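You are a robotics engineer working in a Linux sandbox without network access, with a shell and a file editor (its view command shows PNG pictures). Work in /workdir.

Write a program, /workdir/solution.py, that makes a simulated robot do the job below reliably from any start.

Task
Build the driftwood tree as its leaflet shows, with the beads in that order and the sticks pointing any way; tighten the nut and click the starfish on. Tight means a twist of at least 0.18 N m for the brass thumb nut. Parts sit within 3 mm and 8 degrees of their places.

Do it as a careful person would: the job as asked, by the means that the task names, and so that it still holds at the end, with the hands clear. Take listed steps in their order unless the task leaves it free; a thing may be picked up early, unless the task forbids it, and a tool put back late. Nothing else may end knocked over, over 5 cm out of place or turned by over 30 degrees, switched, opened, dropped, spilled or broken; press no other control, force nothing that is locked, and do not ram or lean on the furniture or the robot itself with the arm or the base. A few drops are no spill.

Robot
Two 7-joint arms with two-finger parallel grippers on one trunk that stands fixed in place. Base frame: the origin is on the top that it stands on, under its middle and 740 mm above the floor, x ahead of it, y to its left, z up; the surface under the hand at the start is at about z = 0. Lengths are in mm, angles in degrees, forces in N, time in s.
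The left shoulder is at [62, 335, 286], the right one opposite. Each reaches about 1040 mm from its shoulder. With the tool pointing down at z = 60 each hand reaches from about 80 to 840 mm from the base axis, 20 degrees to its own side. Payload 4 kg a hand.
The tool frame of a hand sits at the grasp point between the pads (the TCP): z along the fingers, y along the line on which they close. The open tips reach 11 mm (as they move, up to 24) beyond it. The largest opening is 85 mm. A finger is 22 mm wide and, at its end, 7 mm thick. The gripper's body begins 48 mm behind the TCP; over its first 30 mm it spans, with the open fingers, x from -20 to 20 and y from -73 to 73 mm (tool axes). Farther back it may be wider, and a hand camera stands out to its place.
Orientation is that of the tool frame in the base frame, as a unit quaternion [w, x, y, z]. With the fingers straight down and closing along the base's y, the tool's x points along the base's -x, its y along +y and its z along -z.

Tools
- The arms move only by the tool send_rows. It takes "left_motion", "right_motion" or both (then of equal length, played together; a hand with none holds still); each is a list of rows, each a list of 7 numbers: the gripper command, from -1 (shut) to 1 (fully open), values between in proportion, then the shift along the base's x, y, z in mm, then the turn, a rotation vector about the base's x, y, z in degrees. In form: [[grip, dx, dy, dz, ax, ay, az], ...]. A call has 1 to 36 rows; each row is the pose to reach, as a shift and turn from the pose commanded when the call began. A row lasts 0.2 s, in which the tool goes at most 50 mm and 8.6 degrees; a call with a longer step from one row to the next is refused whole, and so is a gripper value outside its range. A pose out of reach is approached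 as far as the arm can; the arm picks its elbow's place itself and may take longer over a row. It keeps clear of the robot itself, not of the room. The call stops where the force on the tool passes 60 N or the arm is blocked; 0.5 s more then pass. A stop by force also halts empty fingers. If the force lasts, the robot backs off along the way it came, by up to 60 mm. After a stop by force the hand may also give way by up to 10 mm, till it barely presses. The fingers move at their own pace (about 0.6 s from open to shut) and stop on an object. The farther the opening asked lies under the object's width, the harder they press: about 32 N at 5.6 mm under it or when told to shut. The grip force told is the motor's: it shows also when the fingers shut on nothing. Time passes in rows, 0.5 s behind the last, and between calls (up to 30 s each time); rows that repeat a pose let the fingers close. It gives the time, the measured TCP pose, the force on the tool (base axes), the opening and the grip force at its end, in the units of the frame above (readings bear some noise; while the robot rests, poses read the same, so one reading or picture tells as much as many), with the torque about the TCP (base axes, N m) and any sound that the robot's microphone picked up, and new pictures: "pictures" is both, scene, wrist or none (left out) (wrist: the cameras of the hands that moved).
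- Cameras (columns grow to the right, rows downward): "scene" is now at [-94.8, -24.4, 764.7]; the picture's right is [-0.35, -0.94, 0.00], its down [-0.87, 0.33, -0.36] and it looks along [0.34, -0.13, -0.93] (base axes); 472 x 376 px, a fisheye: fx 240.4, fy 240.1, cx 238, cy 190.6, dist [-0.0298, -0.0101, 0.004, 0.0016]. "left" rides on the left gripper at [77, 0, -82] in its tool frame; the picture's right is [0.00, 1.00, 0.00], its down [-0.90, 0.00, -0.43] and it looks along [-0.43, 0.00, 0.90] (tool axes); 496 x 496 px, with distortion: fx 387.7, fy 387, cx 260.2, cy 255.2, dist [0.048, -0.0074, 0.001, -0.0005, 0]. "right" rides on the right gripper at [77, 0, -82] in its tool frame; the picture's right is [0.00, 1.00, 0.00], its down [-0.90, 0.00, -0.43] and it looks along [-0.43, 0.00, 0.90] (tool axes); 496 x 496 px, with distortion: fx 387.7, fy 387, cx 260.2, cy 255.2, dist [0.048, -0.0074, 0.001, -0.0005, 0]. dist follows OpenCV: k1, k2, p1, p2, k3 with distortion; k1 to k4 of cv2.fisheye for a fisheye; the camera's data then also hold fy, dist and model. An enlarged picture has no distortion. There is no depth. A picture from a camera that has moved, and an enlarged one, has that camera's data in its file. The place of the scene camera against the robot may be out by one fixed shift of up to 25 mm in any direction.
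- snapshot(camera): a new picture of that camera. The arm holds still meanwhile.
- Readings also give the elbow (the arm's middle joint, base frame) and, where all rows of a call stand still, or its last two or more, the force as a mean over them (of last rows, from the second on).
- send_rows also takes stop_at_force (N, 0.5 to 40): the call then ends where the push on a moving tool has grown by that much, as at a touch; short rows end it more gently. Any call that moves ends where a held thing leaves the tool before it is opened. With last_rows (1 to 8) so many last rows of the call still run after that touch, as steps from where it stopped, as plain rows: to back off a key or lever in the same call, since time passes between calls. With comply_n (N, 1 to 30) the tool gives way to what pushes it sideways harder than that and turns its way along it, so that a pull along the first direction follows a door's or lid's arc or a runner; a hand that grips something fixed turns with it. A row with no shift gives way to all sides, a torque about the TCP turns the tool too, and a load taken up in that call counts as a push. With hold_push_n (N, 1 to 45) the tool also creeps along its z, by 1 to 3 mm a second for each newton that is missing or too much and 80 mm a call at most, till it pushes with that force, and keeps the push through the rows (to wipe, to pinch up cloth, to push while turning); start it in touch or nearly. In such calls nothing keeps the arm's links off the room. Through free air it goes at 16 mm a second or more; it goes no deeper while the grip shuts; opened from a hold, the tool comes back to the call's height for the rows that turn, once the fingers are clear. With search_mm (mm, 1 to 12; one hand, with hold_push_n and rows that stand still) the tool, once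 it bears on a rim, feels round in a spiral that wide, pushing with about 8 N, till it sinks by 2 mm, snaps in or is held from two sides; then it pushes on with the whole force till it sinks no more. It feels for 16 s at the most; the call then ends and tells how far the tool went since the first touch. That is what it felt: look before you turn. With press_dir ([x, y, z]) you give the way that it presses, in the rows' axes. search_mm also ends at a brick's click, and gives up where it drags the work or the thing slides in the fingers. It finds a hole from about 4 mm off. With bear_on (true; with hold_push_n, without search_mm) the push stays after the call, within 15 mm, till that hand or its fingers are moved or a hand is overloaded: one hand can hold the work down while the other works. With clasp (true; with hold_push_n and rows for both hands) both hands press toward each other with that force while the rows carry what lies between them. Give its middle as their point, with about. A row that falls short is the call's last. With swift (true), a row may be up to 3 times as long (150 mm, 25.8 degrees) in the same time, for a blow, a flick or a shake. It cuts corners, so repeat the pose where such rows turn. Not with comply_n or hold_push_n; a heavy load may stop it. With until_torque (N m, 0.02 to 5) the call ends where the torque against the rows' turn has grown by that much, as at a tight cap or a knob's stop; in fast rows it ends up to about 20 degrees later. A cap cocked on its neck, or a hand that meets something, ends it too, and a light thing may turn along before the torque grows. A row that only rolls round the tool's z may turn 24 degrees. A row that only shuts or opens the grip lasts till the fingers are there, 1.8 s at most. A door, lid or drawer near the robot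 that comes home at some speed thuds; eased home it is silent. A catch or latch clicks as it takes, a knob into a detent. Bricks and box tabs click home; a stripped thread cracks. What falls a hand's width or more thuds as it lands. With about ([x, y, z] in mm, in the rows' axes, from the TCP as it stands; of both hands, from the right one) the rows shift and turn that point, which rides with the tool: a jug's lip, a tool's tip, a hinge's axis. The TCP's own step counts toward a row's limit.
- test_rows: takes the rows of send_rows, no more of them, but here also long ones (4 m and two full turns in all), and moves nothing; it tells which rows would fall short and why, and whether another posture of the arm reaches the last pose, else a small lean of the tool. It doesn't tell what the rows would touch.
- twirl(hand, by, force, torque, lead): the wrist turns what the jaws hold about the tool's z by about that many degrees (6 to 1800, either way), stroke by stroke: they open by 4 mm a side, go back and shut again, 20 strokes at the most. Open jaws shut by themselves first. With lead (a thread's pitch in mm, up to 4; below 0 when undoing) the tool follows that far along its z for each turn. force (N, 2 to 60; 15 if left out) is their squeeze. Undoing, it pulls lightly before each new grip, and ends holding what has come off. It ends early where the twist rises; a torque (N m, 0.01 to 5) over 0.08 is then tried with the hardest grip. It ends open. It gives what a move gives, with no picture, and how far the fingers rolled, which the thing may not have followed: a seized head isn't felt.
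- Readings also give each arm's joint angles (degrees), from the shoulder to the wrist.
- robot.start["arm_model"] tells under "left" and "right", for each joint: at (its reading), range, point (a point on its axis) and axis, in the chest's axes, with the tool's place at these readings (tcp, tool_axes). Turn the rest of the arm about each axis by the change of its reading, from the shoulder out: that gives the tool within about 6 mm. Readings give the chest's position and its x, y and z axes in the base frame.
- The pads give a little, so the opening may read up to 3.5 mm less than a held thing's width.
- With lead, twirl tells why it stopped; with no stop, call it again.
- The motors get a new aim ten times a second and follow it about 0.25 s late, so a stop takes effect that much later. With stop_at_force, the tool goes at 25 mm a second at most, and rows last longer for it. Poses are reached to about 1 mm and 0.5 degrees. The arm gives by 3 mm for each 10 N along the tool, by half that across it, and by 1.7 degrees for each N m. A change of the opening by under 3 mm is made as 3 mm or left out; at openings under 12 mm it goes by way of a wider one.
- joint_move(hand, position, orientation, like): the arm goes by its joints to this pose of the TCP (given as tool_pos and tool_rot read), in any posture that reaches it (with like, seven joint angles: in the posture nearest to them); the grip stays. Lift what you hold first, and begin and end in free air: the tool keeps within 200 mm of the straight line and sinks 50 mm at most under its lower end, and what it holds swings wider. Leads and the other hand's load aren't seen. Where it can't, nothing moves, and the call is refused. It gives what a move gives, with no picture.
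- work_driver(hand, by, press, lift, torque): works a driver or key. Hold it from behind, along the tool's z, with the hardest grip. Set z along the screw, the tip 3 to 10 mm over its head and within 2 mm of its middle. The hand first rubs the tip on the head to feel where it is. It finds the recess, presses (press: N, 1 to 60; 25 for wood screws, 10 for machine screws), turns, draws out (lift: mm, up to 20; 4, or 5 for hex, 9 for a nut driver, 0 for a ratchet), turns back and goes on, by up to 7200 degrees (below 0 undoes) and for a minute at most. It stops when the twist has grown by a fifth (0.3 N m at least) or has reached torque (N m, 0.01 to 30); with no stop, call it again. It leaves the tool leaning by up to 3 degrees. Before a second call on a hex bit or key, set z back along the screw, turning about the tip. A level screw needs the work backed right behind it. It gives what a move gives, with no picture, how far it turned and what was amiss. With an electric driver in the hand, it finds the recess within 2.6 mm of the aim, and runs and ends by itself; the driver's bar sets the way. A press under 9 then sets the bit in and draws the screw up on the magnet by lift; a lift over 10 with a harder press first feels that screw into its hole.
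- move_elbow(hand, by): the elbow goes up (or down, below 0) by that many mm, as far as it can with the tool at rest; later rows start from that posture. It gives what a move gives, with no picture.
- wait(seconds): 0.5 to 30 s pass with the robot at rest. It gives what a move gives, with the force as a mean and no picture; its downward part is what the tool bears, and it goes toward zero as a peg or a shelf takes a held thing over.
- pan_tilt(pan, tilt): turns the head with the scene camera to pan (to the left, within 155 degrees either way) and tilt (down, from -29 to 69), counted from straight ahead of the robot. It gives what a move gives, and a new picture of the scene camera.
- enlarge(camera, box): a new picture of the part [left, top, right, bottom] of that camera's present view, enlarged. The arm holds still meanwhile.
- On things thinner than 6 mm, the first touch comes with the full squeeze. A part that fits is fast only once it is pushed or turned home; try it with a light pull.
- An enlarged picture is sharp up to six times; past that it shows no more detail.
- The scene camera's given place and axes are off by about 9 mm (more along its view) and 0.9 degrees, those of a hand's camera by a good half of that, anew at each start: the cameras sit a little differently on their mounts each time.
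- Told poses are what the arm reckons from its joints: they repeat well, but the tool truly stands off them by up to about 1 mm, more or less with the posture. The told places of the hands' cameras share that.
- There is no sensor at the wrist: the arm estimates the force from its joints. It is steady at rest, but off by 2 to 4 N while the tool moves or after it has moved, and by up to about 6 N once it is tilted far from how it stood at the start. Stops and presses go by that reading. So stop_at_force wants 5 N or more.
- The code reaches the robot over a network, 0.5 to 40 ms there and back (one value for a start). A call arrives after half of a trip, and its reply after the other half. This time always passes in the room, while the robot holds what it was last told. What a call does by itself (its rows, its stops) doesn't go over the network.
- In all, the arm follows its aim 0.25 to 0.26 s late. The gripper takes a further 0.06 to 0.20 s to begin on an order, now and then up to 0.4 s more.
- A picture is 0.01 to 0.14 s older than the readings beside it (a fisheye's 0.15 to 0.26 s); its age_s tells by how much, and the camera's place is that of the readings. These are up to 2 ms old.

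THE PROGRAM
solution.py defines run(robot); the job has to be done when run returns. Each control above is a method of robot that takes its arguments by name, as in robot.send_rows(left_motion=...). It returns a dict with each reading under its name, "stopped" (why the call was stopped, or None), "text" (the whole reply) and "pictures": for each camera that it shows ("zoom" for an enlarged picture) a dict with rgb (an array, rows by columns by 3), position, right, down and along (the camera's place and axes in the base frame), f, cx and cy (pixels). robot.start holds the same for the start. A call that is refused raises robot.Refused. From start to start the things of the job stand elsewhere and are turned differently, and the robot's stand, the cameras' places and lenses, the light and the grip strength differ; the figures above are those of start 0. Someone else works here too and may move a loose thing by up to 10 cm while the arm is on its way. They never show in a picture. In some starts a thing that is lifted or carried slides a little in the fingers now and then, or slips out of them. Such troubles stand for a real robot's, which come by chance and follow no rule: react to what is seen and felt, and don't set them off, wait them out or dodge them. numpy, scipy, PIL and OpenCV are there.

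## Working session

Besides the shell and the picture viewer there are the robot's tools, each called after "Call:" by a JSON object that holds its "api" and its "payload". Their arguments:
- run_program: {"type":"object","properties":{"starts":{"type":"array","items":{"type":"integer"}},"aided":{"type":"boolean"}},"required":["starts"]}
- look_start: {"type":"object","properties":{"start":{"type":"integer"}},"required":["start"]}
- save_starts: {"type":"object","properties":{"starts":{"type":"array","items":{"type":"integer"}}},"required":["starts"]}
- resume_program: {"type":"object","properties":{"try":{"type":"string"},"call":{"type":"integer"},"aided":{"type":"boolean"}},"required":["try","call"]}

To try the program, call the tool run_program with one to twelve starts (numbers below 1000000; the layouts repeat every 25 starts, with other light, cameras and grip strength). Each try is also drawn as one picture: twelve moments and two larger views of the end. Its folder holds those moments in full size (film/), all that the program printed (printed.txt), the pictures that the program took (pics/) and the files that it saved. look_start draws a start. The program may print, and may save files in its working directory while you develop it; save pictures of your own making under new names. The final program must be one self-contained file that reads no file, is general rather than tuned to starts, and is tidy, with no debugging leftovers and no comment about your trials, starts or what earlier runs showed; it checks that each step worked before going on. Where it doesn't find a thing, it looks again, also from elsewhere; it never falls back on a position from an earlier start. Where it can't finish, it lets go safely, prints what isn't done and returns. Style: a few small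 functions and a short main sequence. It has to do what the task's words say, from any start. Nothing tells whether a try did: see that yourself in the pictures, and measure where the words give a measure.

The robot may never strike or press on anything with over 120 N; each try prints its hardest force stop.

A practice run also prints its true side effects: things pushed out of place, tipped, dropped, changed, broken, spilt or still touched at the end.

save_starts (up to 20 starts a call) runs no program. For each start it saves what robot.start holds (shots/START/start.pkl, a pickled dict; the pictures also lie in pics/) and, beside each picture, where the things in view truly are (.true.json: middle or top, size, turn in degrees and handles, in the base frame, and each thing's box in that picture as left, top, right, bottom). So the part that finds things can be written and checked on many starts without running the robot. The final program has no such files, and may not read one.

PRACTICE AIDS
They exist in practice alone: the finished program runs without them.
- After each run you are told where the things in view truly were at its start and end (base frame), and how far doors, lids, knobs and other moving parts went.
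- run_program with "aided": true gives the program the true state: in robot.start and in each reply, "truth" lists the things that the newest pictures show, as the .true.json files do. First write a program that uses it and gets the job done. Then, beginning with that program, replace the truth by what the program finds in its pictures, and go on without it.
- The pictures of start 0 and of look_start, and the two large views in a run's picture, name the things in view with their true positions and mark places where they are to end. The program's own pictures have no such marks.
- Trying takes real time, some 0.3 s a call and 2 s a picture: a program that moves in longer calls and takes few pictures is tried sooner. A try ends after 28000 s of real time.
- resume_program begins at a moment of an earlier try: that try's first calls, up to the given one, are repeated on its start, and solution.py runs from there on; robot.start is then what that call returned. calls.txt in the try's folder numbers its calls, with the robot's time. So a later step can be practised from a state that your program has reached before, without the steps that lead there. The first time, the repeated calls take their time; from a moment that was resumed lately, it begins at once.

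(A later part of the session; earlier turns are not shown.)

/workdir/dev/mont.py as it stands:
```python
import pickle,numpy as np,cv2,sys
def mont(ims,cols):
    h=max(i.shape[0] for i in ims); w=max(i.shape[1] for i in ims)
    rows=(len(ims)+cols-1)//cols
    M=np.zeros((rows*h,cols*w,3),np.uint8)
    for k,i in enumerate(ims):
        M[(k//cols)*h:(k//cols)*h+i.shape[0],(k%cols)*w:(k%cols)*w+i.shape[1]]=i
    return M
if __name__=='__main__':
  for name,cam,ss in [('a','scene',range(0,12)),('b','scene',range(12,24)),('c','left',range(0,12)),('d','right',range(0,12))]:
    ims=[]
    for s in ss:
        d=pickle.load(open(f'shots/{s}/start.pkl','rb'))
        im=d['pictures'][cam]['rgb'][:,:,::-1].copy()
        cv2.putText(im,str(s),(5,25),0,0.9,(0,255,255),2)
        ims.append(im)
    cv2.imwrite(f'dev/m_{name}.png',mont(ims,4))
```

```bash
cd /workdir; cat dev/src/a_head.py dev/src/b_view.py dev/src/c_find.py
```

```text
"""Builds the driftwood tree: sticks and beads down the rod, the nut tight, the starfish on top.

Lengths are in mm, angles in degrees, places in the base frame. A heading is the level direction
in which the hand camera stands off the fingers; a tilt leans the fingers that way.
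"""
from collections import namedtuple

import cv2
import numpy as np
from scipy import ndimage
from scipy.optimize import least_squares
from scipy.spatial.transform import Rotation

# The kit. A tint is [log(red / green), log(blue / green)], less that of the table top.
Part = namedtuple("Part", "name tint length width height")
TABLE, WOOD, STONE, BRASS, CORAL = (0, 0), (0.24, -0.19), (0.22, -0.20), (0.43, -1.14), (0.70, -0.59)
STICKS = [Part(name + " stick", WOOD, length, 28, 16) for name, length in (
    ("longest", 225), ("long", 196), ("longish", 166),
    ("shortish", 133), ("short", 106), ("shortest", 75))]
BEADS = [Part(name + " bead", tint, 24, 24, 12) for name, tint in (
    ("green", (-0.41, -0.43)), ("blue", (-0.30, 0.44)), ("white", (0.13, -0.11)),
    ("brown", (0.64, -0.47)), ("teal", (-0.61, -0.08)))]
NUT = Part("nut", BRASS, 27, 27, 11)
STAR = Part("starfish", CORAL, 70, 53, 24)
FOOT_SIDE, FOOT_TOP, COLLAR_TOP, ROD_TOP, ROD_RADIUS = 125, 28, 44, 227, 3
LEAFLET_WIDTH, LEAFLET_DEPTH, LEAFLET_TOP = 420, 193, 265

UP = np.array([0.0, 0.0, 1.0])
Place = namedtuple("Place", "xy heading")


class Setback(Exception):
    """A step did not work out; it may when tried again."""


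# ---------------------------------------------------------------- geometry

def turn(axis, angle):
    """The rotation matrix about a base axis, or a stack of them."""
    return Rotation.from_rotvec(np.multiply.outer(angle, np.eye(3)["xyz".index(axis)]), degrees=True).as_matrix()


def attitude(heading, tilt):
    """The tool's axes at a heading and a tilt from straight down."""
    return turn("z", heading) @ turn("y", -tilt) @ np.diag([1.0, -1.0, -1.0])


def unit(heading):
    angle = np.radians(heading)
    return np.stack([np.cos(angle), np.sin(angle)], axis=-1)


def bearing(vector):
    return float(np.degrees(np.arctan2(vector[1], vector[0])))


def wrap(angle, period=360):
    return (angle + period / 2) % period - period / 2


def at_height(xy, z):
    return np.array([xy[0], xy[1], z], float)


def apart(a, b):
    return np.linalg.norm(np.asarray(a) - np.asarray(b), axis=-1)


def corners(xy, heading, length, width):
    along, across = unit(heading) * length / 2, unit(heading + 90) * width / 2
    return xy + np.array([along + across, along - across, -along - across, -along + across])


def finger_reach(opening):
    """How far the finger tips stand out beyond the TCP."""
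    return np.sqrt(57 ** 2 - (opening / 2 - 6) ** 2) - 33


# ---------------------------------------------------------------- pictures

def log_colours(rgb):
    """Per pixel: log(red / green), log(blue / green) and log brightness."""
    logs = np.log(cv2.GaussianBlur(rgb.astype(np.float32), (0, 0), 0.6) + 4)
    return np.dstack([logs[..., 0] - logs[..., 1], logs[..., 2] - logs[..., 1], logs.mean(axis=2)])


def table_tint(pictures):
    """The table's colour in one camera's pictures: it is the bluest large area."""
    tints = np.concatenate([log_colours(p["rgb"])[::4, ::4, :2].reshape(-1, 2) for p in pictures])
    blueness = tints[:, 1] - tints[:, 0]
    tint = np.median(tints[blueness > np.percentile(blueness, 80)], axis=0)
    for _ in range(3):
        tint = np.median(tints[apart(tints, tint) < 0.07], axis=0)
    return tint


class View:
    """A hand camera's picture with the tool's pose; mount is the camera's shift and turn."""

    def __init__(self, picture, pose, opening, tint=(0, 0), mount=np.zeros(6)):
        self.picture, self.pose, self.opening = picture, pose, opening
        self.adjust(tint, mount)

    def adjust(self, tint, mount):
        told = np.column_stack([self.picture[k] for k in ("right", "down", "along")])
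        self.origin = self.picture["position"] + told @ mount[:3]
        self.axes = told @ Rotation.from_rotvec(mount[3:], degrees=True).as_matrix()
        self.tint = np.float32([*tint, 0])
        return self

    def pixel(self, points):
        camera, local = self.picture, (points - self.origin) @ self.axes
        depth = np.maximum(local[..., 2], 1)
        x, y = np.clip(local[..., 0] / depth, -1.2, 1.2), np.clip(local[..., 1] / depth, -1.2, 1.2)
        k1, k2, p1, p2 = camera.get("dist", np.zeros(4))[:4]
        r2 = x * x + y * y
        gain = 1 + k1 * r2 + k2 * r2 * r2 + 2 * p1 * y + 2 * p2 * x
        return np.stack([camera["cx"] + camera["f"] * (x * gain + p2 * r2),
                         camera["cy"] + camera.get("fy", camera["f"]) * (y * gain + p1 * r2)], axis=-1)

    def slide(self, point, z):
        """The point at height z on the line of sight through the given one."""
        return self.origin + (point - self.origin) * (z - self.origin[2]) / (point[2] - self.origin[2])

    def behind_fingers(self, points):
        position, axes = self.pose
        eye, rays = (self.origin - position) @ axes, (points - self.origin) @ axes
        hidden = False
        for face in (12, -12):
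            hit = eye + rays * ((face - eye[0]) / np.minimum(rays[..., :1], -1e-3))
            hidden |= (hit[..., 2] < finger_reach(self.opening) + 4) & (abs(hit[..., 1]) > self.opening / 2 - 2)
        return hidden

    def colours(self, points):
        """Tint and brightness at a grid of points; NaN where the picture does not reach."""
        pixels = self.pixel(points).astype(np.float32)
        return cv2.remap(log_colours(self.picture["rgb"]) - self.tint, pixels, None, cv2.INTER_LINEAR,
                         borderValue=(np.nan,) * 3)


class Patch:
    """What a view shows of a level square, as if from straight above; rows run along x."""

    def __init__(self, view, centre, half, step, fingers=False):
        ticks = np.arange(-half, half + step / 2, step)
        self.view, self.step, self.z = view, step, centre[2]
        self.corner = centre[:2] + ticks[0]
        points = np.stack(np.meshgrid(ticks, ticks, [0], indexing="ij"), axis=-1)[:, :, 0] + centre
        self.colours = view.colours(points)
        self.seen = np.isfinite(self.colours[..., 0]) & (fingers | ~view.behind_fingers(points))
        self.colours[~self.seen] = np.nan
        self.tint, self.light = self.colours[..., :2], self.colours[..., 2]

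    def like(self, tint, tolerance):
        return apart(self.tint, tint) < tolerance

    def xy(self, cell):
        return self.corner + self.step * np.asarray(cell, float)

    def sample(self, layer, xy):
        cells = np.clip(np.rint((xy - self.corner) / self.step).astype(int), 0, len(layer) - 1)
        return layer[cells[..., 0], cells[..., 1]]

    def smooth(self, layer, sigma):
        return cv2.GaussianBlur(np.float32(layer), (0, 0), sigma / self.step)

    def offsets(self, half):
        """The level offsets of the cells of a template."""
        count = int(half / self.step)
        return np.moveaxis(np.mgrid[-count:count + 1, -count:count + 1], 0, -1) * self.step

    def peak(self, score):
        """Where a score is highest, to a fraction of a cell, and its value there."""
        row, column = np.unravel_index(np.argmax(score[1:-1, 1:-1]), np.subtract(score.shape, 2))
        near = score[row:row + 3, column:column + 3]
        nudge = [(a - c) / min(2 * (a - 2 * b + c), -1e-9) for a, b, c in (near[:, 1], near[1])]
        return self.xy(np.array([row, column]) + 1 + np.clip(nudge, -1, 1)), float(near[1, 1])


def template_score(layer, inside, outside):
    """At each cell: the layer's mean under one mask less its mean under the other."""
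    kernel = inside / inside.sum() - outside / outside.sum()
    return cv2.filter2D(np.float32(layer), -1, np.float32(kernel), borderType=cv2.BORDER_REPLICATE)


# ---------------------------------------------------------------- finding the parts

RING = unit(np.arange(0, 360, 30))


def dark_spots(patch):
    """Middles of spots of a hole's size that are darker than nearly all their rim."""
    light = patch.smooth(np.nan_to_num(patch.light), 1.2)
    rim = np.sort([ndimage.shift(light, -7.5 * way / patch.step, order=0) for way in RING], axis=0)
    contrast = np.where(patch.smooth(patch.seen, 2) > 0.98, rim[2] - light, 0)
    peaks = (contrast > 0.3) & (contrast == ndimage.maximum_filter(contrast, int(9 / patch.step)))
    for cell in np.argwhere(peaks):
        around = patch.xy(cell) + patch.offsets(5.5)
        shade = patch.sample(light, around)
        weight = np.clip((shade.min() + np.median(shade[0])) / 2 - shade, 0, 0.15) + 1e-9
        yield (around * weight[..., None]).sum(axis=(0, 1)) / weight.sum()


def measure_stick(patch, hole):
    """The heading of the stick round a hole, and the length that each end in sight gives."""
    headings, steps = np.arange(0, 360, 3), np.arange(8, 130.0)
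    rays = hole + unit(headings)[:, None] * steps[:, None]
    tints = patch.sample(patch.tint, rays)
    wood = ndimage.binary_closing(apart(tints, WOOD) < np.minimum(apart(tints, TABLE), 0.2), np.ones((1, 5)), border_value=1)
    runs = np.cumprod(wood, axis=1).sum(axis=1)
    spans = runs + np.roll(runs, len(runs) // 2) + 2 * steps[0]
    best = int(np.argmax(ndimage.gaussian_filter1d(spans.astype(float), 1, mode="wrap")))
    if spans[best] < 55 or not 20 < spans[(best + len(runs) // 4) % len(runs)] < 42:
        return None
    body = np.vstack([ray[:run] for ray, run in zip(rays, runs)]) - hole
    body = body[abs(body @ unit(headings[best] + 90)) < 20]
    heading = bearing(np.linalg.eigh(body.T @ body)[1][:, 1])
    spine = hole + np.outer(np.r_[-28:-7, 8:29], unit(heading))
    flanks = spine + np.multiply.outer([[-27, -22, -17], [17, 22, 27]], unit(heading + 90))[:, :, None]
    free = patch.sample(patch.like(TABLE, 0.14), flanks).any(axis=1).mean(axis=1)
    if free.min() < 0.6 or not np.std(patch.sample(patch.light, spine)) < 0.22:
        return None
    ends = [best, (best + len(runs) // 2) % len(runs)]
    beyond = [hole + np.outer(runs[end] + steps[0] + [6, 10], unit(headings[end])) for end in ends]
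    clear = [patch.sample(patch.like(TABLE, 0.14), points).all() for points in beyond]
    return heading, 2 * (runs[ends][clear] + steps[0])


def tinted_like(part, tint):
    return apart(part.tint, tint) < 0.05 + 0.17 * np.hypot(*part.tint)


def name_part(patch, hole):
    """The part that a hole belongs to, its heading, and whether one end alone told its length."""
    rim = patch.sample(patch.colours, hole + 7.5 * RING)
    colour = np.median(rim, axis=0)
    tint, strength = colour[:2], np.hypot(*colour[:2])
    if not (apart(rim[:, :2], tint) < 0.08 + 0.2 * strength).sum() >= 9:
        return None
    stick = measure_stick(patch, hole) if apart(tint, WOOD) < 0.08 else None
    if stick and len(stick[1]) and np.ptp(stick[1]) < 30:
        part = min(STICKS, key=lambda s: abs(s.length - stick[1].mean()))
        return (part, stick[0], len(stick[1]) < 2) if abs(part.length - stick[1].mean()) < 13 else None
    around = patch.sample(patch.colours, hole + np.vstack([radius * RING for radius in range(17, 30, 3)]))
    part, table = min(BEADS + [NUT], key=lambda p: apart(p.tint, tint)), apart(around[:, :2], TABLE) < 0.14
    alike = apart(around * [1, 1, 0.3], colour * [1, 1, 0.3]) < 0.05 + 0.4 * strength
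    joined = ~table & (alike | (apart(around[:, :2], CORAL) < 0.25))
    if table.mean() < 0.55 or joined.mean() > 0.09 or not tinted_like(part, tint):
        return None
    return (part, 0, False) if strength > 0.3 or colour[2] > np.median(around[table, 2]) + 0.25 else None


def find_star(patch):
    """The starfish's middle and the heading from there to its socket, if it is in sight."""
    labels, count = ndimage.label(ndimage.binary_fill_holes(patch.like(CORAL, 0.3)))
    brass = patch.xy(np.argwhere(patch.tint[..., 1] - 0.6 * patch.tint[..., 0] < -0.95)) if count else []
    for label in 1 + np.flatnonzero(abs(np.bincount(labels.ravel())[1:] * patch.step ** 2 - 1000) < 350):
        cells = patch.xy(np.argwhere(labels == label))
        middle = cells.mean(axis=0)
        spokes, socket = (cells - middle) @ [1, 1j], brass[abs(apart(brass, middle) - 28) < 12]
        arms = (spokes ** 5 / np.maximum(abs(spokes), 1) ** 3).sum() / (abs(spokes) ** 2).sum()
        if abs(arms) > 0.2 and len(socket) * patch.step ** 2 > 40:
            rough = bearing(np.median(socket, axis=0) - middle)
            return middle, rough + wrap(np.degrees(np.angle(arms)) / 5 + 180 - rough, 72)
    return None


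def find_parts(view, xy, half, step):
    """What lies on the table round xy: for each find the part, its place and whether it is in doubt."""
    patch = Patch(view, at_height(xy, 12), half, step)
    for hole in dark_spots(patch):
        named = name_part(patch, hole)
        if named:
            part, heading, doubt = named
            yield part, Place(view.slide(at_height(hole, patch.z), part.height - 1)[:2], heading), doubt
    star = find_star(patch)
    if star:
        yield STAR, Place(*star), False


def find_rod_tip(view, xy, half):
    """The middle of the rod's top near xy, or None: the round end of a brass bar of its width."""
    patch = Patch(view, at_height(xy, ROD_TOP - 1), half, 0.15 if half < 25 else 0.4)
    brassy = np.nan_to_num(np.clip((-patch.tint[..., 1] - 0.3) / 0.3, 0, 1))
    tail = view.slide(at_height(xy, ROD_TOP - 13), patch.z)[:2] - xy
    offsets = patch.offsets(12)
    along = offsets @ tail / (tail @ tail)
    off_axis = apart(offsets, np.clip(along, 0, 1)[..., None] * tail)
    edge, ahead = np.clip((ROD_RADIUS - off_axis) / patch.step + 0.5, 0, 1), along < 1
    rough, score = patch.peak(template_score(brassy, edge * ahead, (1 - edge) * ahead * (off_axis < 5)))
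    return rough if score > 0.5 else None



def find_rings(view, centre, radii):
    """The middle of round edges of these radii near a point at their height, or None."""
    patch = Patch(view, centre, max(radii) + 9, 0.15, fingers=True)
    along_x, along_y = np.gradient(patch.smooth(np.nan_to_num(patch.colours), 0.2), patch.step, axis=(0, 1))
    edges, offsets = ((along_x + 1j * along_y) ** 2).sum(axis=2), patch.offsets(max(radii) + 1) @ [1, 1j]
    edges /= abs(edges) + 0.15 ** 2
    weight = sum(np.exp(-((abs(offsets) - radius) / 0.25) ** 2) for radius in radii)
    kernel = weight * np.exp(2j * np.angle(offsets)) / weight.sum()
    xy, score = patch.peak(sum(cv2.filter2D(np.float32(side(edges)), -1, np.float32(side(kernel)))
                               for side in (np.real, np.imag)))
    return xy if score > 0.35 else None
```

```bash
cd /workdir; cat dev/src/d_table.py dev/src/e_plan.py dev/src/f_hand.py
```

```text
# ---------------------------------------------------------------- finding the larger things

MAP_MIDDLE, MAP_HALF, MAP_STEP = np.array([400.0, -100.0]), 840, 3
MAP_CELLS = 2 * MAP_HALF // MAP_STEP + 1


def map_cells(xy):
    return np.clip(np.rint((xy - MAP_MIDDLE + MAP_HALF) / MAP_STEP), 0, MAP_CELLS - 1).astype(np.int32)


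def overlay(views, z):
    return [Patch(view, at_height(MAP_MIDDLE, z), MAP_HALF, MAP_STEP) for view in views]


def match_shape(patch, layer, headings, shape):
    """Score and place of the best fit; shape(along, across) gives the masks inside and outside."""
    offsets, fits = patch.offsets(250), []
    for heading in headings:
        xy, score = patch.peak(template_score(layer, *shape(offsets @ unit(heading), offsets @ unit(heading + 90))))
        fits.append((score, Place(xy, heading)))
    return max(fits, key=lambda fit: fit[0])


def find_foot(views):
    def square(along, across):
        out = np.maximum(abs(along), abs(across)) - FOOT_SIDE / 2
        return (out < 0) & (out > -35), (out > 3) & (out < 25)

    patches = overlay(views, FOOT_TOP)
    stone = sum(p.like(STONE, 0.15) for p in patches) / np.maximum(sum(p.seen for p in patches), 1)
    table = np.any([p.like(TABLE, 0.12) for p in patches], axis=0)
    score, place = match_shape(patches[0], np.where(table, 0, 0.5 + stone / 2), range(0, 90, 6), square)
    return place if score > 0.5 else None


def map_table(views):
    """Two masks of the map's cells: the table top, and what on it is covered in every view."""
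    bare = ndimage.binary_opening(np.any([p.like(TABLE, 0.13) for p in overlay(views, 0)], axis=0), np.ones((3, 3)))
    labels, _ = ndimage.label(bare)
    largest = np.uint8(labels == 1 + np.argmax(np.bincount(labels.ravel())[1:]))
    top = cv2.fillConvexPoly(largest, cv2.convexHull(cv2.findNonZero(largest)), 1) > 0
    return top, ndimage.binary_opening(top & ~bare, np.ones((4, 4)))


def find_leaflet(views, covered):
    def front_edge(along, across):
        out = np.maximum(-along, abs(across) - LEAFLET_WIDTH / 2)
        return (out < 0) & (along < 50), (out > 0) & (out < 20) & (along < 50)

    score, edge = match_shape(overlay(views[:1], 0)[0], covered, range(-30, 31, 2), front_edge)
    return Place(edge.xy + unit(edge.heading) * (LEAFLET_DEPTH / 2 - 4), edge.heading) if score > 0.6 else None


# ---------------------------------------------------------------- planning

SHOULDER, UPPER_ARM, FOREARM, HAND_LENGTH = np.array([62.0, 335.0, 286.0]), 421, 314, 310
CAMERA_PLACE, CAMERA_AXES = np.array([77, 0, -82]), np.array([[0, 1, 0], [-0.903, 0, -0.43], [-0.43, 0, 0.903]])
JOINT_SIGNS = {1: np.array([-1, 1, 1, 1, 1, 1, 1]), -1: np.array([1, 1, -1, 1, -1, 1, -1])}
JOINT_LIMITS = np.array([175, 126, 175, 145, 130, 117, 175])
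SWIVELS = np.arange(-75, 76, 15)
TRAVEL = 360     # height of the TCP on the way from one place to another
THREAD_TILT = 50  # so the rod passes the camera, which then looks down through a held part's hole
Stance = namedtuple("Stance", "cost hand heading tilt position way")


def normalise(vectors):
    return vectors / np.linalg.norm(vectors, axis=-1, keepdims=True)


def ball_joint(rotation):
    """The three angles of a shoulder or wrist that give a rotation."""
    return np.degrees([np.arctan2(rotation[..., 1, 2], rotation[..., 0, 2]),
                       np.arccos(np.clip(rotation[..., 2, 2], -1, 1)),
                       np.arctan2(rotation[..., 2, 1], -rotation[..., 2, 0])])


def solve_arm(side, wrist, axes, swivel):
    """Joint angles and elbow for places of the wrist, tool axes and swivels of the elbow from on top."""
    shoulder, swivel = SHOULDER * [1, side, 1], np.radians(swivel)[..., None]
    span, way = apart(wrist, shoulder)[..., None], normalise(wrist - shoulder)
    high = normalise(UP - way[..., 2:] * way)
    out = high * np.cos(swivel) + np.cross(way, high) * np.sin(swivel)
    ahead = np.clip((UPPER_ARM ** 2 - FOREARM ** 2 + span ** 2) / (2 * span * UPPER_ARM), -1, 1)
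    upper, hinge = way * ahead + out * np.sqrt(1 - ahead ** 2), np.cross(out, way)
    fore = normalise(wrist - shoulder - UPPER_ARM * upper)
    upper_axes, fore_axes = (np.stack([np.cross(hinge, link), hinge, link], axis=-1) for link in (upper, fore))
    pan, lean, roll = ball_joint(upper_axes)
    back, bend = abs(roll) > 90, np.degrees(np.arccos(np.clip((upper * fore).sum(axis=-1), -1, 1)))
    joints = np.stack([wrap(pan + 180 * back), np.where(back, -lean, lean), wrap(roll + 180 * back), bend,
                       *ball_joint(np.swapaxes(fore_axes, -1, -2) @ axes * [-1, -1, 1])], axis=-1)
    return joints * JOINT_SIGNS[side], shoulder + UPPER_ARM * upper


def joint_margin(joints):
    """Degrees to spare before a limit, a straight elbow or a straight wrist."""
    spare = (JOINT_LIMITS - abs(joints)).min(axis=-1)
    return np.minimum.reduce([spare, joints[..., 3] - 15, joints[..., 5] - 10])


def hand_spheres(opening):
    """The hand as spheres in the tool frame: rows of x, y, z and radius."""
    half, tip = opening / 2, finger_reach(opening)
    left = np.array([[6, half + 4, tip - 5, 5], [-6, half + 4, tip - 5, 5], [4, half + 6, tip - 20, 8],
                     [-4, half + 6, tip - 20, 8], [0, half + 10, -16, 13], [0, 0.4 * half + 32, -52, 23],
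                     [0, 22, -75, 25], [-40, 3, -95, 21], [82, 18, -97, 24], [45, 12, -150, 42]])
    middle = [[0, 0, -105, 42]] + [[0, 0, z, 49] for z in (-160, -210, -260, -310)]
    return np.vstack([left, left * [1, -1, 1, 1], middle])


class Block:
    """Something in the way: an outline or a mask of the map's cells, up to a height."""

    def __init__(self, shape, top):
        if shape.dtype != bool:
            shape = cv2.fillConvexPoly(np.zeros((MAP_CELLS,) * 2, np.uint8), map_cells(shape)[:, ::-1].copy(), 1) > 0
        self.top, self.distance = top, MAP_STEP * cv2.distanceTransform(np.uint8(~shape), cv2.DIST_L2, 5).clip(0, 999)


def post(xy, radius, top):
    return Block(xy + radius * unit(np.arange(0, 360, 15)), top)


ROBOT = [post((-10, 0), 55, 900), post(SHOULDER[:2], 55, 400), post(SHOULDER[:2] * [1, -1], 55, 400)]


def clearance(blocks, centres, radii):
    """The least gap between the blocks and spheres listed along the last axis."""
    cells = map_cells(centres[..., :2])
    gaps = [np.hypot(b.distance[cells[..., 0], cells[..., 1]], np.maximum(centres[..., 2] - b.top, 0)) for b in blocks]
    return (np.min(gaps, axis=0) - radii).min(axis=-1)


def penalty(spare, scale):
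    return np.where(spare > 0, np.exp(-np.maximum(spare, 0) / scale), np.inf)


def grasp_point(part, tilt):
    """Where the middle of a held part's underside is in the tool frame; the fingers just clear the table."""
    off_middle = 11 * np.clip(tilt / THREAD_TILT, -1, 1)
    lift = 1.2 + (11 - abs(off_middle)) * abs(np.sin(np.radians(tilt)))
    return np.array([-off_middle, 0, finger_reach(part.width - 2)]) - lift * (UP @ attitude(0, tilt))


def room_for(blocks, part, middle, headings):
    """The gap that a level part has at places and headings."""
    spine = unit(headings)[..., None, :] * np.linspace(-0.5, 0.5, 11)[:, None] * (part.length - part.width)
    return clearance(blocks, middle[..., None, :] + spine @ np.eye(2, 3), part.width / 2 + 3)


def path_to(hand, position, headings, tilt):
    """Places, headings, tilts and swivels of five poses on the way and five down to each position.

    A load is carried from where it is, in a bow that keeps away from the robot.
    """
    share = np.minimum(np.arange(10) / 5, 1)[:, None] if hand.load else np.ones((10, 1))
    lifted, top = (np.maximum(place, [-np.inf, -np.inf, TRAVEL]) for place in (hand.position, position))
    places = lifted + share[..., None] * (top - lifted)
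    bow = np.clip(330 - (lifted + top)[:, 0] / 2, 0, apart(top, lifted) / 2)
    places[..., 0] += np.sin(np.pi * share) * bow
    places[5:] = np.linspace(top, position, 5)
    return (places, *(old + share * (new - old) for old, new in (
        (hand.heading, headings), (hand.tilt, tilt), (hand.swivel, SWIVELS))))


def find_stance(hand, blocks, target, headings, tilt, point=np.zeros(3), opening=85, bias=0):
    """The easiest posture in which a point of the tool comes straight down on a target."""
    headings, bias = np.broadcast_arrays(np.asarray(headings, float), bias)
    if hand.load:
        headings = hand.heading + (headings - hand.heading) % 360
        headings, bias = np.r_[headings, headings - 360], np.r_[bias, bias]
    position = target - attitude(headings, tilt) @ point
    places, turns, tilts, swivels = path_to(hand, position, headings, tilt)
    axes, spheres = attitude(turns, tilts), hand_spheres(opening)
    wrist = (places - HAND_LENGTH * axes[..., 2])[:, :, None]
    joints, elbow = solve_arm(hand.side, wrist, axes[:, :, None], swivels[:, None])
    arm = [elbow + (end - elbow) * share for end, shares in (
        (wrist, (0, 0.25, 0.5, 0.75)), (SHOULDER * [1, hand.side, 1], (0.2, 0.35))) for share in shares]
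    gap = clearance(blocks, places[1:, :, None] + spheres[:, :3] @ np.swapaxes(axes[1:], -1, -2), spheres[:, 3]).min(axis=0)
    bias = bias + 2 * penalty(gap, 8) + 0.3 * penalty(gap, 30) + sum(
        2 * (abs(wrap(headings - old.heading)) < 40) * (apart(position, old.position) < 40) for old in hand.shunned)
    if hand.load:
        bias = bias + np.exp(-room_for(ROBOT, hand.load.part, places[1:], turns[1:]).min(axis=0) / 30)
    cost = (bias[:, None] + penalty(joint_margin(joints[1:]).min(axis=0), 12) + (SWIVELS / 150) ** 2
            + penalty(75 - abs(np.diff(joints[..., 3:], axis=0)).max(axis=(0, -1)), 15)
            + penalty(clearance(blocks, np.stack(arm, axis=-2)[1:], 55).min(axis=0), 30)
            + abs(joints[5] - hand.joints)[..., 3:].max(axis=-1) / 500)
    best, swivel = np.unravel_index(np.argmin(cost), cost.shape)
    way = [(places[k, best], axes[k, best], joints[k, best, swivel]) for k in range(1 if hand.load else 5, 6)]
    return Stance(cost[best, swivel], hand, headings[best], tilt, position[best], way)


# ---------------------------------------------------------------- the hands

class Hand:
    """One arm with its gripper and camera."""

    def __init__(self, robot, name):
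        self.robot, self.name, self.side = robot, name, 1 if name == "left" else -1
        self.tint, self.mount = TABLE, np.zeros(6)
        self.grip, self.load, self.parked, self.shunned = 1.0, None, False, []
        self.note(robot.start)

    def note(self, reply):
        w, x, y, z = reply[self.name + "_tool_rot"]
        self.axes = Rotation.from_quat([x, y, z, w]).as_matrix()
        self.position, self.joints, self.force, self.opening = (
            np.array(reply[f"{self.name}_{key}"], float)
            for key in ("tool_pos", "joint angles", "wrist_force", "gripper_width"))
        self.aim = self.position, self.axes
        self.heading = bearing(self.axes[:, 1]) - 90
        self.tilt = np.degrees(np.arctan2(self.axes[2, 0], -self.axes[2, 2]))
        swivels = np.arange(-180, 180, 3)
        elbows = solve_arm(self.side, self.position - HAND_LENGTH * self.axes[:, 2], self.axes, swivels)[1]
        self.swivel = swivels[np.argmin(apart(elbows, reply[self.name + "_elbow"]))]

    def do(self, control, **arguments):
        try:
            reply = getattr(self.robot, control)(**arguments)
        except self.robot.Refused as refusal:
            raise Setback(f"{control} was refused: {refusal}") from None
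        self.note(reply)
        if self.load and self.opening < self.load.part.width - 8:
            self.load = None
            raise Setback("it slipped out of the fingers")
        return reply

    def send(self, steps, **options):
        return self.do("send_rows", **{self.name + "_motion": [[self.grip, *map(float, s)] for s in steps]}, **options)

    def move(self, position, axes=None, touch=None):
        """Goes straight to a pose; with touch (N), tells whether it met something on the way."""
        axes = self.aim[1] if axes is None else axes
        way = np.r_[position - self.aim[0], Rotation.from_matrix(axes @ self.aim[1].T).as_rotvec(degrees=True)]
        count = 1 + int(max(np.linalg.norm(way[:3]) / 30, np.linalg.norm(way[3:]) / 7))
        steps = np.outer(np.arange(1, count + 1) / count, way)
        stopped = self.send(steps, **({"stop_at_force": touch} if touch else {}))["stopped"]
        if stopped and touch:
            return True
        if stopped or apart(position, self.position) > 5:
            raise Setback(f"the {self.name} arm did not get through ({stopped or 'out of reach'})")
        self.aim = position, axes
        return False

    def set_opening(self, width):
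        self.grip, aim = float(min(width / 42.5 - 1, 1)), self.aim
        self.send(np.zeros((1, 6)))
        self.aim = aim

    def rise(self):
        if self.position[2] < TRAVEL - 10:
            self.move(at_height(self.aim[0], TRAVEL))

    def swing(self, stance):
        """Goes by the joints, at travel height, to where a stance begins."""
        if stance.cost == np.inf:
            raise Setback("no arm finds a free way there")
        self.rise()
        self.parked = False
        for count, (position, axes, joints) in enumerate(stance.way, 1):
            if count == len(stance.way) or abs(joints - self.joints).max() > 25:
                reply = self.do("joint_move", hand=self.name, position=position.tolist(), like=joints.tolist(),
                                orientation=np.roll(Rotation.from_matrix(axes).as_quat(), 1).tolist())
                if reply["stopped"] or apart(position, self.position) > 5:
                    raise Setback(f"the {self.name} arm did not get through ({reply['stopped']})")
                self.aim = position, axes

    def park(self):
        if not self.parked:
            self.swing(find_stance(self, ROBOT, np.array([330, self.side * 560, 460]), [self.side * 20], 25))
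            self.parked = True

    def look(self, centre=None, half=0):
        """A view from here; with a centre, one enlarged to about half mm round it."""
        if centre is None:
            return self.view(self.robot.snapshot(camera=self.name)["pictures"][self.name])
        lens, origin = self.robot.start["pictures"][self.name], self.position + self.axes @ CAMERA_PLACE
        whole = self.view({**lens, "position": origin, **dict(zip(("right", "down", "along"), CAMERA_AXES @ self.axes.T))})
        size = np.clip(half * lens["f"] / apart(centre, origin), 42, 240)
        middle = np.clip(whole.pixel(centre), size, len(lens["rgb"]) - 1 - size)
        box = [int(edge) for edge in (*(middle - size), *(middle + size))]
        return self.view(self.robot.enlarge(camera=self.name, box=box)["pictures"]["zoom"])

    def view(self, picture):
        return View(picture, (self.position, self.axes), self.opening, self.tint, self.mount)
```

```bash
cd /workdir; cat dev/src/g_bench.py dev/src/h_steps.py dev/src/z_run.py
```

```text
# ---------------------------------------------------------------- the bench

ORDER = [part for pair in zip(STICKS, BEADS + [NUT]) for part in pair] + [STAR]
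LOOKOUTS = np.array([[230, 330], [200, 120], [430, 70], [430, 320], [380, 560]])
ROUND = np.arange(0, 360, 15)
Load = namedtuple("Load", "part tilt point")


def outline(part, place):
    return Block(corners(*place, part.length, part.width), part.height)


class Bench:
    """The two hands, and what is known of the things on the table."""

    def __init__(self, robot):
        self.hands = [Hand(robot, "left"), Hand(robot, "right")]
        self.dice = np.random.default_rng(0)
        self.fitted, self.loose, self.foot = {}, {}, None
        self.scenery, self.edge, self.stance = ROBOT, None, None

    def go(self, stance):
        for hand in self.hands:
            if hand is not stance.hand:
                hand.park()
        self.stance = stance
        stance.hand.swing(stance)
        return stance.hand

    def tour(self, hand, shift):
        """Views straight down from high above a hand's half of the table."""
        views = []
        for xy in (LOOKOUTS + shift) * [1, hand.side]:
            stance = find_stance(hand, ROBOT, at_height(xy, 450), hand.side * np.array([-20, 20]), 25, bias=[0, 0.5])
            if stance.cost < np.inf:
                views.append(self.go(stance).look())
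        hand.tint = table_tint([view.picture for view in views])
        return [view.adjust(hand.tint, hand.mount) for view in views]

    def survey(self):
        """Looks over the table, from other places too while something is missing."""
        views = []
        for shift in (0, 1, 1):
            for hand in self.hands:
                views += self.tour(hand, shift * self.dice.uniform(-20, 70, 2))
            if self.take_stock(views):
                return
        if not self.foot:
            raise Setback("the stone foot is not in sight")

    def take_stock(self, views):
        """Places the foot, the loose parts and all else from the views; tells whether nothing is missing."""
        sights = {}
        for view in views:
            for part, place, doubt in find_parts(view, view.origin[:2], 400, 1.25):
                if part not in self.fitted:
                    sights.setdefault(part, []).append((apart(place.xy, view.origin[:2]) + 500 * doubt, place))
        self.loose = {part: min(seen, key=lambda sight: sight[0])[1] for part, seen in sights.items()}
        top, covered = map_table(views)
        self.foot, leaflet, self.edge = find_foot(views), find_leaflet(views, covered), Block(~top, 0)
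        slope = [Block(corners(*leaflet, LEAFLET_DEPTH * (1 - k / 10), LEAFLET_WIDTH), LEAFLET_TOP * (k + 1) / 10)
                 for k in range(10) if leaflet]
        for known in ROBOT + slope + self.tree() + [outline(*item) for item in self.loose.items()]:
            covered &= known.distance > (45 if known in ROBOT else 18)
        labels, _ = ndimage.label(covered)
        large = (np.bincount(labels.ravel()) * MAP_STEP ** 2 > 150 ** 2)[labels]
        self.scenery = ROBOT + slope + [Block(covered, 90), Block(covered & large, LEAFLET_TOP)]
        held = [hand.load.part for hand in self.hands if hand.load]
        return bool(self.foot and leaflet) and {*self.loose, *self.fitted, *held} == set(ORDER)

    def seat(self):
        """The height at which the next part is to rest."""
        return COLLAR_TOP + sum(part.height for part in self.fitted)

    def tree(self):
        if not self.foot:
            return []
        tops = COLLAR_TOP + np.cumsum([part.height for part in self.fitted])
        return [Block(corners(*self.foot, FOOT_SIDE, FOOT_SIDE), FOOT_TOP), post(self.foot.xy, 14, ROD_TOP)] + [
            Block(corners(self.foot.xy, heading, part.length, part.width + part.length / 8), top)
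            for (part, heading), top in zip(self.fitted.items(), tops)]

    def around(self, part, with_tree=True):
        """All that is in the way of handling a part."""
        others = [outline(other, place) for other, place in self.loose.items() if other is not part]
        return self.scenery + others + (self.tree() if with_tree else [])


# ---------------------------------------------------------------- choosing a way

def cheapest(stances):
    return min(stances, key=lambda stance: stance.cost)


def stance_for(hand, blocks, part, xy, z, headings, tilt, bias=0):
    """How a hand best takes a part from a place, or brings it there."""
    other_arm = post(SHOULDER[:2] * [1, -hand.side], 70, 800)
    return find_stance(hand, blocks + [other_arm], at_height(xy, z), headings, tilt,
                       grasp_point(part, tilt), part.width + PLAY, bias)


def room_for(blocks, part, xy, z, headings):
    """The gap that a part has at a place, for each heading."""
    centres = xy + unit(headings)[:, None] * np.linspace(-1, 1, 11)[:, None] * (part.length - part.width) / 2
    return clearance(blocks, np.dstack([centres, np.full(centres.shape[:2], z)]), part.width / 2 + 3)


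def grip_headings(part, place):
    return place.heading + np.array([0, 180]) if part in STICKS else ROUND


def rod_stance(bench, hand, part):
    """A way onto the rod that leaves the parts on the table uncovered."""
    blocks, seat, xy = bench.around(part, with_tree=False), bench.seat(), bench.foot.xy
    bias = penalty(room_for(blocks, part, xy, seat, ROUND), 10) + 2 * np.exp(-room_for(blocks, part, xy, 0, ROUND) / 30)
    return stance_for(hand, blocks, part, xy, seat, ROUND, 0 if part is NUT else THREAD_TILT, bias)


def pick_stance(blocks, part, place, onward):
    """The best grip from which the same hand goes on to one of the onward stances."""
    picks = [stance_for(s.hand, blocks, part, place.xy, 0, grip_headings(part, place), s.tilt, s.cost) for s in onward]
    return cheapest(picks)


def lay_stance(bench, hand):
    """A way to a free spot from which the held part can be taken to the rod."""
    part, tilt, _ = hand.load
    blocks, onward = bench.around(part), [rod_stance(bench, h, part) for h in bench.hands]
    spots = np.mgrid[170:580:30, -700:450:30].reshape(2, -1).T
    room = np.array([room_for(blocks + [bench.edge], part, xy, 0, ROUND[:12]) for xy in spots])
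    lays = []
    for index in np.argsort(-np.minimum(room, 45) + bench.dice.uniform(0, 20, room.shape), axis=None)[:60]:
        place, gap = Place(spots[index // 12], ROUND[index % 12]), room.flat[index]
        bias = penalty(gap, 15) + min(pick_stance(blocks, part, place, onward).cost, 20)
        lays.append(stance_for(hand, blocks, part, place.xy, 0, grip_headings(part, place), tilt, bias))
    return cheapest(lays)


# ---------------------------------------------------------------- the steps

PLAY = 14  # how much wider than a part the fingers come to it and leave it


def sight_rod(hand, xy, half):
    view = hand.look(at_height(xy, ROD_TOP), half + 8)
    tip = find_rod_tip(view, xy, half)
    if tip is None:
        raise Setback("the rod's tip is not where it was")
    return view, tip


def fit_mount(sights):
    """The camera's shift and turn under which all sights of the rod's tip agree, and that place."""
    pixels = [view.pixel(at_height(tip, ROD_TOP - 1)) for view, tip in sights]

    def misses(guess):
        tip = at_height(guess[6:], ROD_TOP - 1)
        views = [view.adjust(view.tint[:2], guess[:6]) for view, _ in sights]
        off = [(v.pixel(tip) - pixel) * apart(tip, v.origin) / v.picture["f"] for v, pixel in zip(views, pixels)]
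        return np.r_[np.ravel(off) / 0.3, guess[:6] / [4, 4, 4, 0.5, 0.5, 0.5]]

    fit = least_squares(misses, np.r_[np.zeros(6), sights[-1][1]], loss="soft_l1")
    if abs(fit.fun[:-6]).max() > 5:
        raise Setback("the sights of the rod's tip disagree")
    return fit.x[:6], fit.x[6:]


def calibrate(bench, hand):
    """Finds how a hand's camera sits, by looking at the rod's tip from several sides."""
    xy, sights = bench.foot.xy, []
    sides = [find_stance(hand, bench.scenery, at_height(xy, ROD_TOP + 45), start + np.arange(0, 45, 15), 0)
             for start in range(0, 360, 90)]
    for stance in sorted(sides, key=lambda s: s.cost)[:3]:
        if stance.cost < np.inf:
            bench.go(stance).move(at_height(xy + 40 * unit(stance.heading + 90 * (-1) ** len(sights)), TRAVEL))
            sights.append(sight_rod(hand, xy, 24))
            hand.move(stance.position)
            sights.append(sight_rod(hand, sights[-1][1], 14))
    if len(sights) >= 4:
        hand.mount, xy = fit_mount(sights)
        bench.foot = Place(xy, bench.foot.heading)


def sight_part(hand, part, place):
    """A part's place from a close look."""
    finds = find_parts(hand.look(), place.xy, 130 if part in STICKS else 60, 0.7)
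    for parts, found in finds:
        if part in parts and apart(found.xy, place.xy) < 16:
            swing = wrap(found.heading - place.heading, 180) if part in STICKS else 0
            if abs(swing) < 12:
                return found.xy, swing
    raise Setback("it is not where it was")


def pick(bench, part, stance):
    hand, place, heading = bench.go(stance), bench.loose[part], stance.heading
    point = grasp_point(part, stance.tilt)
    hand.set_opening(85)
    for height in (150, 45):
        axes = attitude(heading, stance.tilt)
        hand.move(at_height(place.xy, height) - axes @ point, axes)
        xy, swing = sight_part(hand, part, place)
        place, heading = Place(xy, place.heading + swing), heading + swing
    axes = attitude(heading, stance.tilt)
    hand.set_opening(part.width + PLAY)
    hand.move(at_height(place.xy, part.height + 6) - axes @ point, axes)
    target = at_height(place.xy, 0) - axes @ point
    if hand.move(target, touch=8) and hand.position[2] > target[2] + 3:
        raise Setback("the fingers met something")
    hand.set_opening(0)
    if abs(hand.opening - part.width + 2) > 5:
        hand.set_opening(part.width + PLAY)
        raise Setback("the fingers did not close on it")
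    hand.load = Load(part, stance.tilt, point)
    del bench.loose[part]
    hand.rise()


def let_go(hand):
    part, hand.load = hand.load.part, None
    hand.set_opening(part.width + PLAY)


def lay_down(bench, hand):
    part, tilt, point = hand.load
    stance = lay_stance(bench, hand)
    bench.go(stance).move(stance.position + 25 * UP)
    hand.move(stance.position, touch=7)
    let_go(hand)
    bench.loose[part] = Place((hand.position + hand.axes @ point)[:2], stance.heading)
    hand.rise()


def fetch(bench, part):
    """Picks a part up ready for the rod; one that lies badly for that is first laid elsewhere."""
    if part not in bench.loose:
        raise Setback("it is not in sight")
    blocks, onward = bench.around(part), [rod_stance(bench, hand, part) for hand in bench.hands]
    stance = pick_stance(blocks, part, bench.loose[part], onward)
    if stance.cost > 4:
        any_way = [s._replace(cost=0, tilt=tilt) for s in onward for tilt in (0, 25, THREAD_TILT)]
        detour = pick_stance(blocks, part, bench.loose[part], any_way)
        pick(bench, part, detour)
        lay_down(bench, detour.hand)
        stance = pick_stance(blocks, part, bench.loose[part], onward)
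    pick(bench, part, stance)
    return stance.hand


def bring_over_rod(bench, hand, radii):
    """Measures the rod's tip and the held part's hole, and sets the one just over the other."""
    part, tilt, point = hand.load
    stance = rod_stance(bench, hand, part)
    axes, aside = attitude(stance.heading, tilt), 36 * unit(stance.heading) + 26 * unit(stance.heading + 90)
    bench.go(stance).move(at_height(bench.foot.xy - aside, ROD_TOP + 15) - axes @ point, axes)
    bench.foot = Place(sight_rod(hand, bench.foot.xy, 14)[1], bench.foot.heading)
    mouth = hand.position + hand.axes @ point + (part.height - 0.5) * UP
    hole = find_rings(hand.look(mouth, 18), mouth, radii)
    if hole is None:
        raise Setback("its hole is not in sight between the fingers")
    dbg("   hole off", (hole - mouth[:2]) @ unit(stance.heading), (hole - mouth[:2]) @ unit(stance.heading + 90))
    offset = axes @ (point + at_height(hole - mouth[:2], 0) @ hand.axes)
    for height in (15, 5):
        hand.move(at_height(bench.foot.xy, ROD_TOP + height) - offset)
    return stance.heading, at_height(bench.foot.xy, 0) - offset


def thread(bench, hand):
    part = hand.load.part
    heading, bottom = bring_over_rod(bench, hand, (3.6, 4.6))
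    if hand.move(bottom + (ROD_TOP - part.height - 8) * UP, touch=7):
        raise Setback("its hole missed the rod")
    sight_rod(hand, bench.foot.xy, 8)
    seat = bottom + (bench.seat() + 0.5) * UP
    if hand.move(seat, touch=9) and hand.position[2] > seat[2] + 6:
        raise Setback("it stuck on the rod")
    let_go(hand)
    hand.move(hand.aim[0] + at_height(-12 * unit(heading), 25))
    hand.rise()
    if not tops_the_tree(bench, hand, part):
        raise Setback("it is not seen on the tree")
    bench.fitted[part] = heading


def tops_the_tree(bench, hand, part):
    """Whether a hand above the tree sees the part as the next on the rod."""
    top = at_height(bench.foot.xy, bench.seat() + part.height - 1)
    patch = Patch(hand.look(top, 40), top, 12, 0.5)
    tint = np.nanmedian(patch.sample(patch.tint, top[:2] + 8 * RING), axis=0)
    dbg("   top tint", part.name, str(np.round(tint - part.tint, 3)))
    return tinted_like(part, tint)


def recover(bench, part):
    """Gets the hands clear and empty, and finds everything anew."""
    bench.stance.hand.shunned.append(bench.stance)
    for hand in bench.hands:
        hand.rise()
    bench.survey()
    for hand in bench.hands:
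        if hand.load:
            lay_down(bench, hand)
    if part and part not in bench.loose:
        stance = cheapest(rod_stance(bench, hand, part) for hand in bench.hands)
        if tops_the_tree(bench, bench.go(stance), part):
            bench.fitted[part] = stance.heading


def persist(bench, part, step):
    """Does a step, and after a setback looks round and tries again."""
    for attempt in range(6):
        try:
            if attempt:
                recover(bench, part)
            return None if part in bench.fitted else step()
        except Setback as setback:
            trouble = setback
    raise trouble


def run(robot):
    bench = Bench(robot)
    for hand in bench.hands:
        hand.rise()
    bench.survey()
    for hand in bench.hands:
        persist(bench, None, lambda: calibrate(bench, hand))
    for part in ORDER[:-2]:
        persist(bench, part, lambda: thread(bench, fetch(bench, part)))
    for hand in bench.hands:
        hand.park()
    save_state(bench)
```

```bash
cd /workdir; ls; ls runs; ls dev; cat dev/t_plan.py; cat dev/lm.py
```

```text
__pycache__
dev
pics
runs
shots
solution.py
start0
002_start1
004_start0
005_start0
006_start0
007_start1
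008_start100
008_start102
008_start103
008_start104
008_start105
008_start106
008_start107
008_start108
008_start109
008_start110
008_start111
008_start112
009_start113
009_start114
009_start115
009_start116
009_start117
009_start118
009_start119
009_start120
009_start121
009_start122
009_start123
009_start124
010_start0
011_start0
012_start0
012_start113
012_start115
012_start2
013_start0
base.py
build.sh
col.py
data.py
e1.py
e2.py
e3.py
e4.py
lm.py
m.png
m2.png
m_a.png
m_b.png
m_c.png
m_d.png
mont.py
pm.py
src
t_cal.py
t_find.py
t_find2.py
t_hole.py
t_len.py
t_plan.py
t_table.py
tab.py
v2.py
wrap.py
x_jm.py
import sys,glob,json,pickle,time; sys.path.insert(0,'/workdir/dev')
exec(''.join(open(f).read() for f in sorted(glob.glob('/workdir/dev/src/[abcde]_*.py'))))
def tname(n): return n.replace(' driftwood','').replace(' sea glass','').replace('brass thumb ','').replace(' topper','')
def truth(n):
    T={}
    for k in (n,n+25,n+50):
      for f in glob.glob(f'/workdir/shots/{n}/pics/*.true.json'):
        for x in json.load(open(f))['things']: T[tname(x['name'])+(str(x['centre']) if 'palm' in x['name'] else '')]=x
    for f in glob.glob(f'/workdir/runs/00[89]_start{100+n}/log.pkl'):
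        for k,x in pickle.load(open(f,'rb'))[-1][1].items(): T.setdefault(tname(k),x)
    return T
class H:
    def __init__(s,side): s.side=side; s.name='L' if side>0 else 'R'; s.joints=solve_arm(side,np.array([300,side*400,700.]),attitude(0,25))[0][5]
def disc(xy,r): return np.asarray(xy)+r*unit(np.arange(0,360,15))
if __name__=='__main__':
  import base
  #j,e=solve_arm(-1,np.array([400,-100,100.])-310*attitude(30,50)[:,2],attitude(30,50)); print(j[14].round(1),SWIVELS[14],base.ik('right',np.array([400,-100,100.]),attitude(30,50),SWIVELS[14])[0].round(1))
  hands=[H(1),H(-1)]
  ORDER=[p for pair in zip(STICKS,BEADS+[NUT]) for p in pair]
  for n in range(25):
    T=truth(n); xy=lambda k:np.array(T[k]['centre'][:2]); t0=time.time()
    fixed=[Block(disc((-10,0),55),900),Block(disc((62,335),50),340),Block(disc((62,-335),50),340)]
    lf='driftwood tree leaflet'
    fixed+=[Block(corners(xy(lf),T[lf]['yaw'],420,193*(1-k/8)),265*(k+1)/8) for k in range(8)]
    fixed+=[Block(corners(xy(k),0,T[k]['size'][0],T[k]['size'][1]),90) for k in T if 'palm' in k]
    rod=xy('stone foot')
    tree=[Block(corners(rod,T['stone foot']['yaw'],125,125),28),Block(disc(rod,14),227)]
    loose={p:Block(corners(xy(p.name),T[p.name]['yaw'],p.length,p.width),p.height) for p in ORDER+[STAR] if p.name in T}
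    out=[];z=44
    for p in ORDER:
        if p not in loose: out.append('   ?   '); z+=p.height; continue
        del loose[p]; tilt=0 if p is NUT else 50; best=[]
        for h in hands:
            other=[Block(disc((62,-h.side*335),70),800)]
            hs=T[p.name]['yaw']+np.array([0,180]) if p in STICKS else np.arange(0,360,15)
            a=find_stance(h,fixed+other+tree+list(loose.values()),at_height(xy(p.name),0),hs,tilt,grasp_point(p,tilt),p.width+14)
            hs=np.arange(0,360,15); bias=0
            if p in STICKS:
                pts=np.zeros((24,11,3)); pts[...,:2]=rod+unit(hs)[:,None]*np.linspace(-p.length/2+10,p.length/2-10,11)[:,None]
                bias=2*np.exp(-clearance(fixed+list(loose.values()),pts,15)/25)+penalty(clearance(fixed,pts+[0,0,z],18),10)
            b=find_stance(h,fixed+other,at_height(rod,z),hs,tilt,grasp_point(p,tilt),p.width+14,bias)
            best.append((a.cost+b.cost,a,b))
        c,a,b=min(best,key=lambda t:t[0])
        out.append('%s%.1f/%.1f'%(a.hand.name,a.cost,b.cost) if c<99 else '**'+''.join('px'[int(t[1].cost>99)]+'tx'[int(t[2].cost>99)] for t in best)+'**')
        z+=p.height
        if p in STICKS and c<99: tree.append(Block(corners(rod,b.heading,p.length,p.width),z))
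    print(n,sum('*' in o for o in out),end='; ')
# montage of logged views: lm.py RUNPREFIX tagregex [slice] [size] [cols]
import sys,glob,pickle,re,cv2,numpy as np
sys.path.insert(0,'/workdir/dev')
from mont import mont
L=[]
for f in sorted(glob.glob(f'/workdir/runs/{sys.argv[1]}*/log.pkl')):
    L+=[dict(e,run=f.split('/')[-2].split('start')[1]) for e in pickle.load(open(f,'rb')) if re.search(sys.argv[2],e['tag'])]
sl=slice(*[int(x) if x else None for x in sys.argv[3].split(':')]) if len(sys.argv)>3 else slice(None)
sz=int(sys.argv[4]) if len(sys.argv)>4 else 300
ims=[]
for e in L[sl]:
    im=e['picture']['rgb'][...,::-1]; s=sz/max(im.shape); im=cv2.resize(im,None,fx=s,fy=s,interpolation=cv2.INTER_AREA)
    cv2.putText(im,'%s:%d %s'%(e['run'],e['n'],e['tag'].split('<')[0]),(3,13),0,0.42,(0,255,255),1); ims.append(im)
print(len(L)); cv2.imwrite('/workdir/dev/m.png',mont(ims,int(sys.argv[5]) if len(sys.argv)>5 else min(len(ims),1900//sz)))
```

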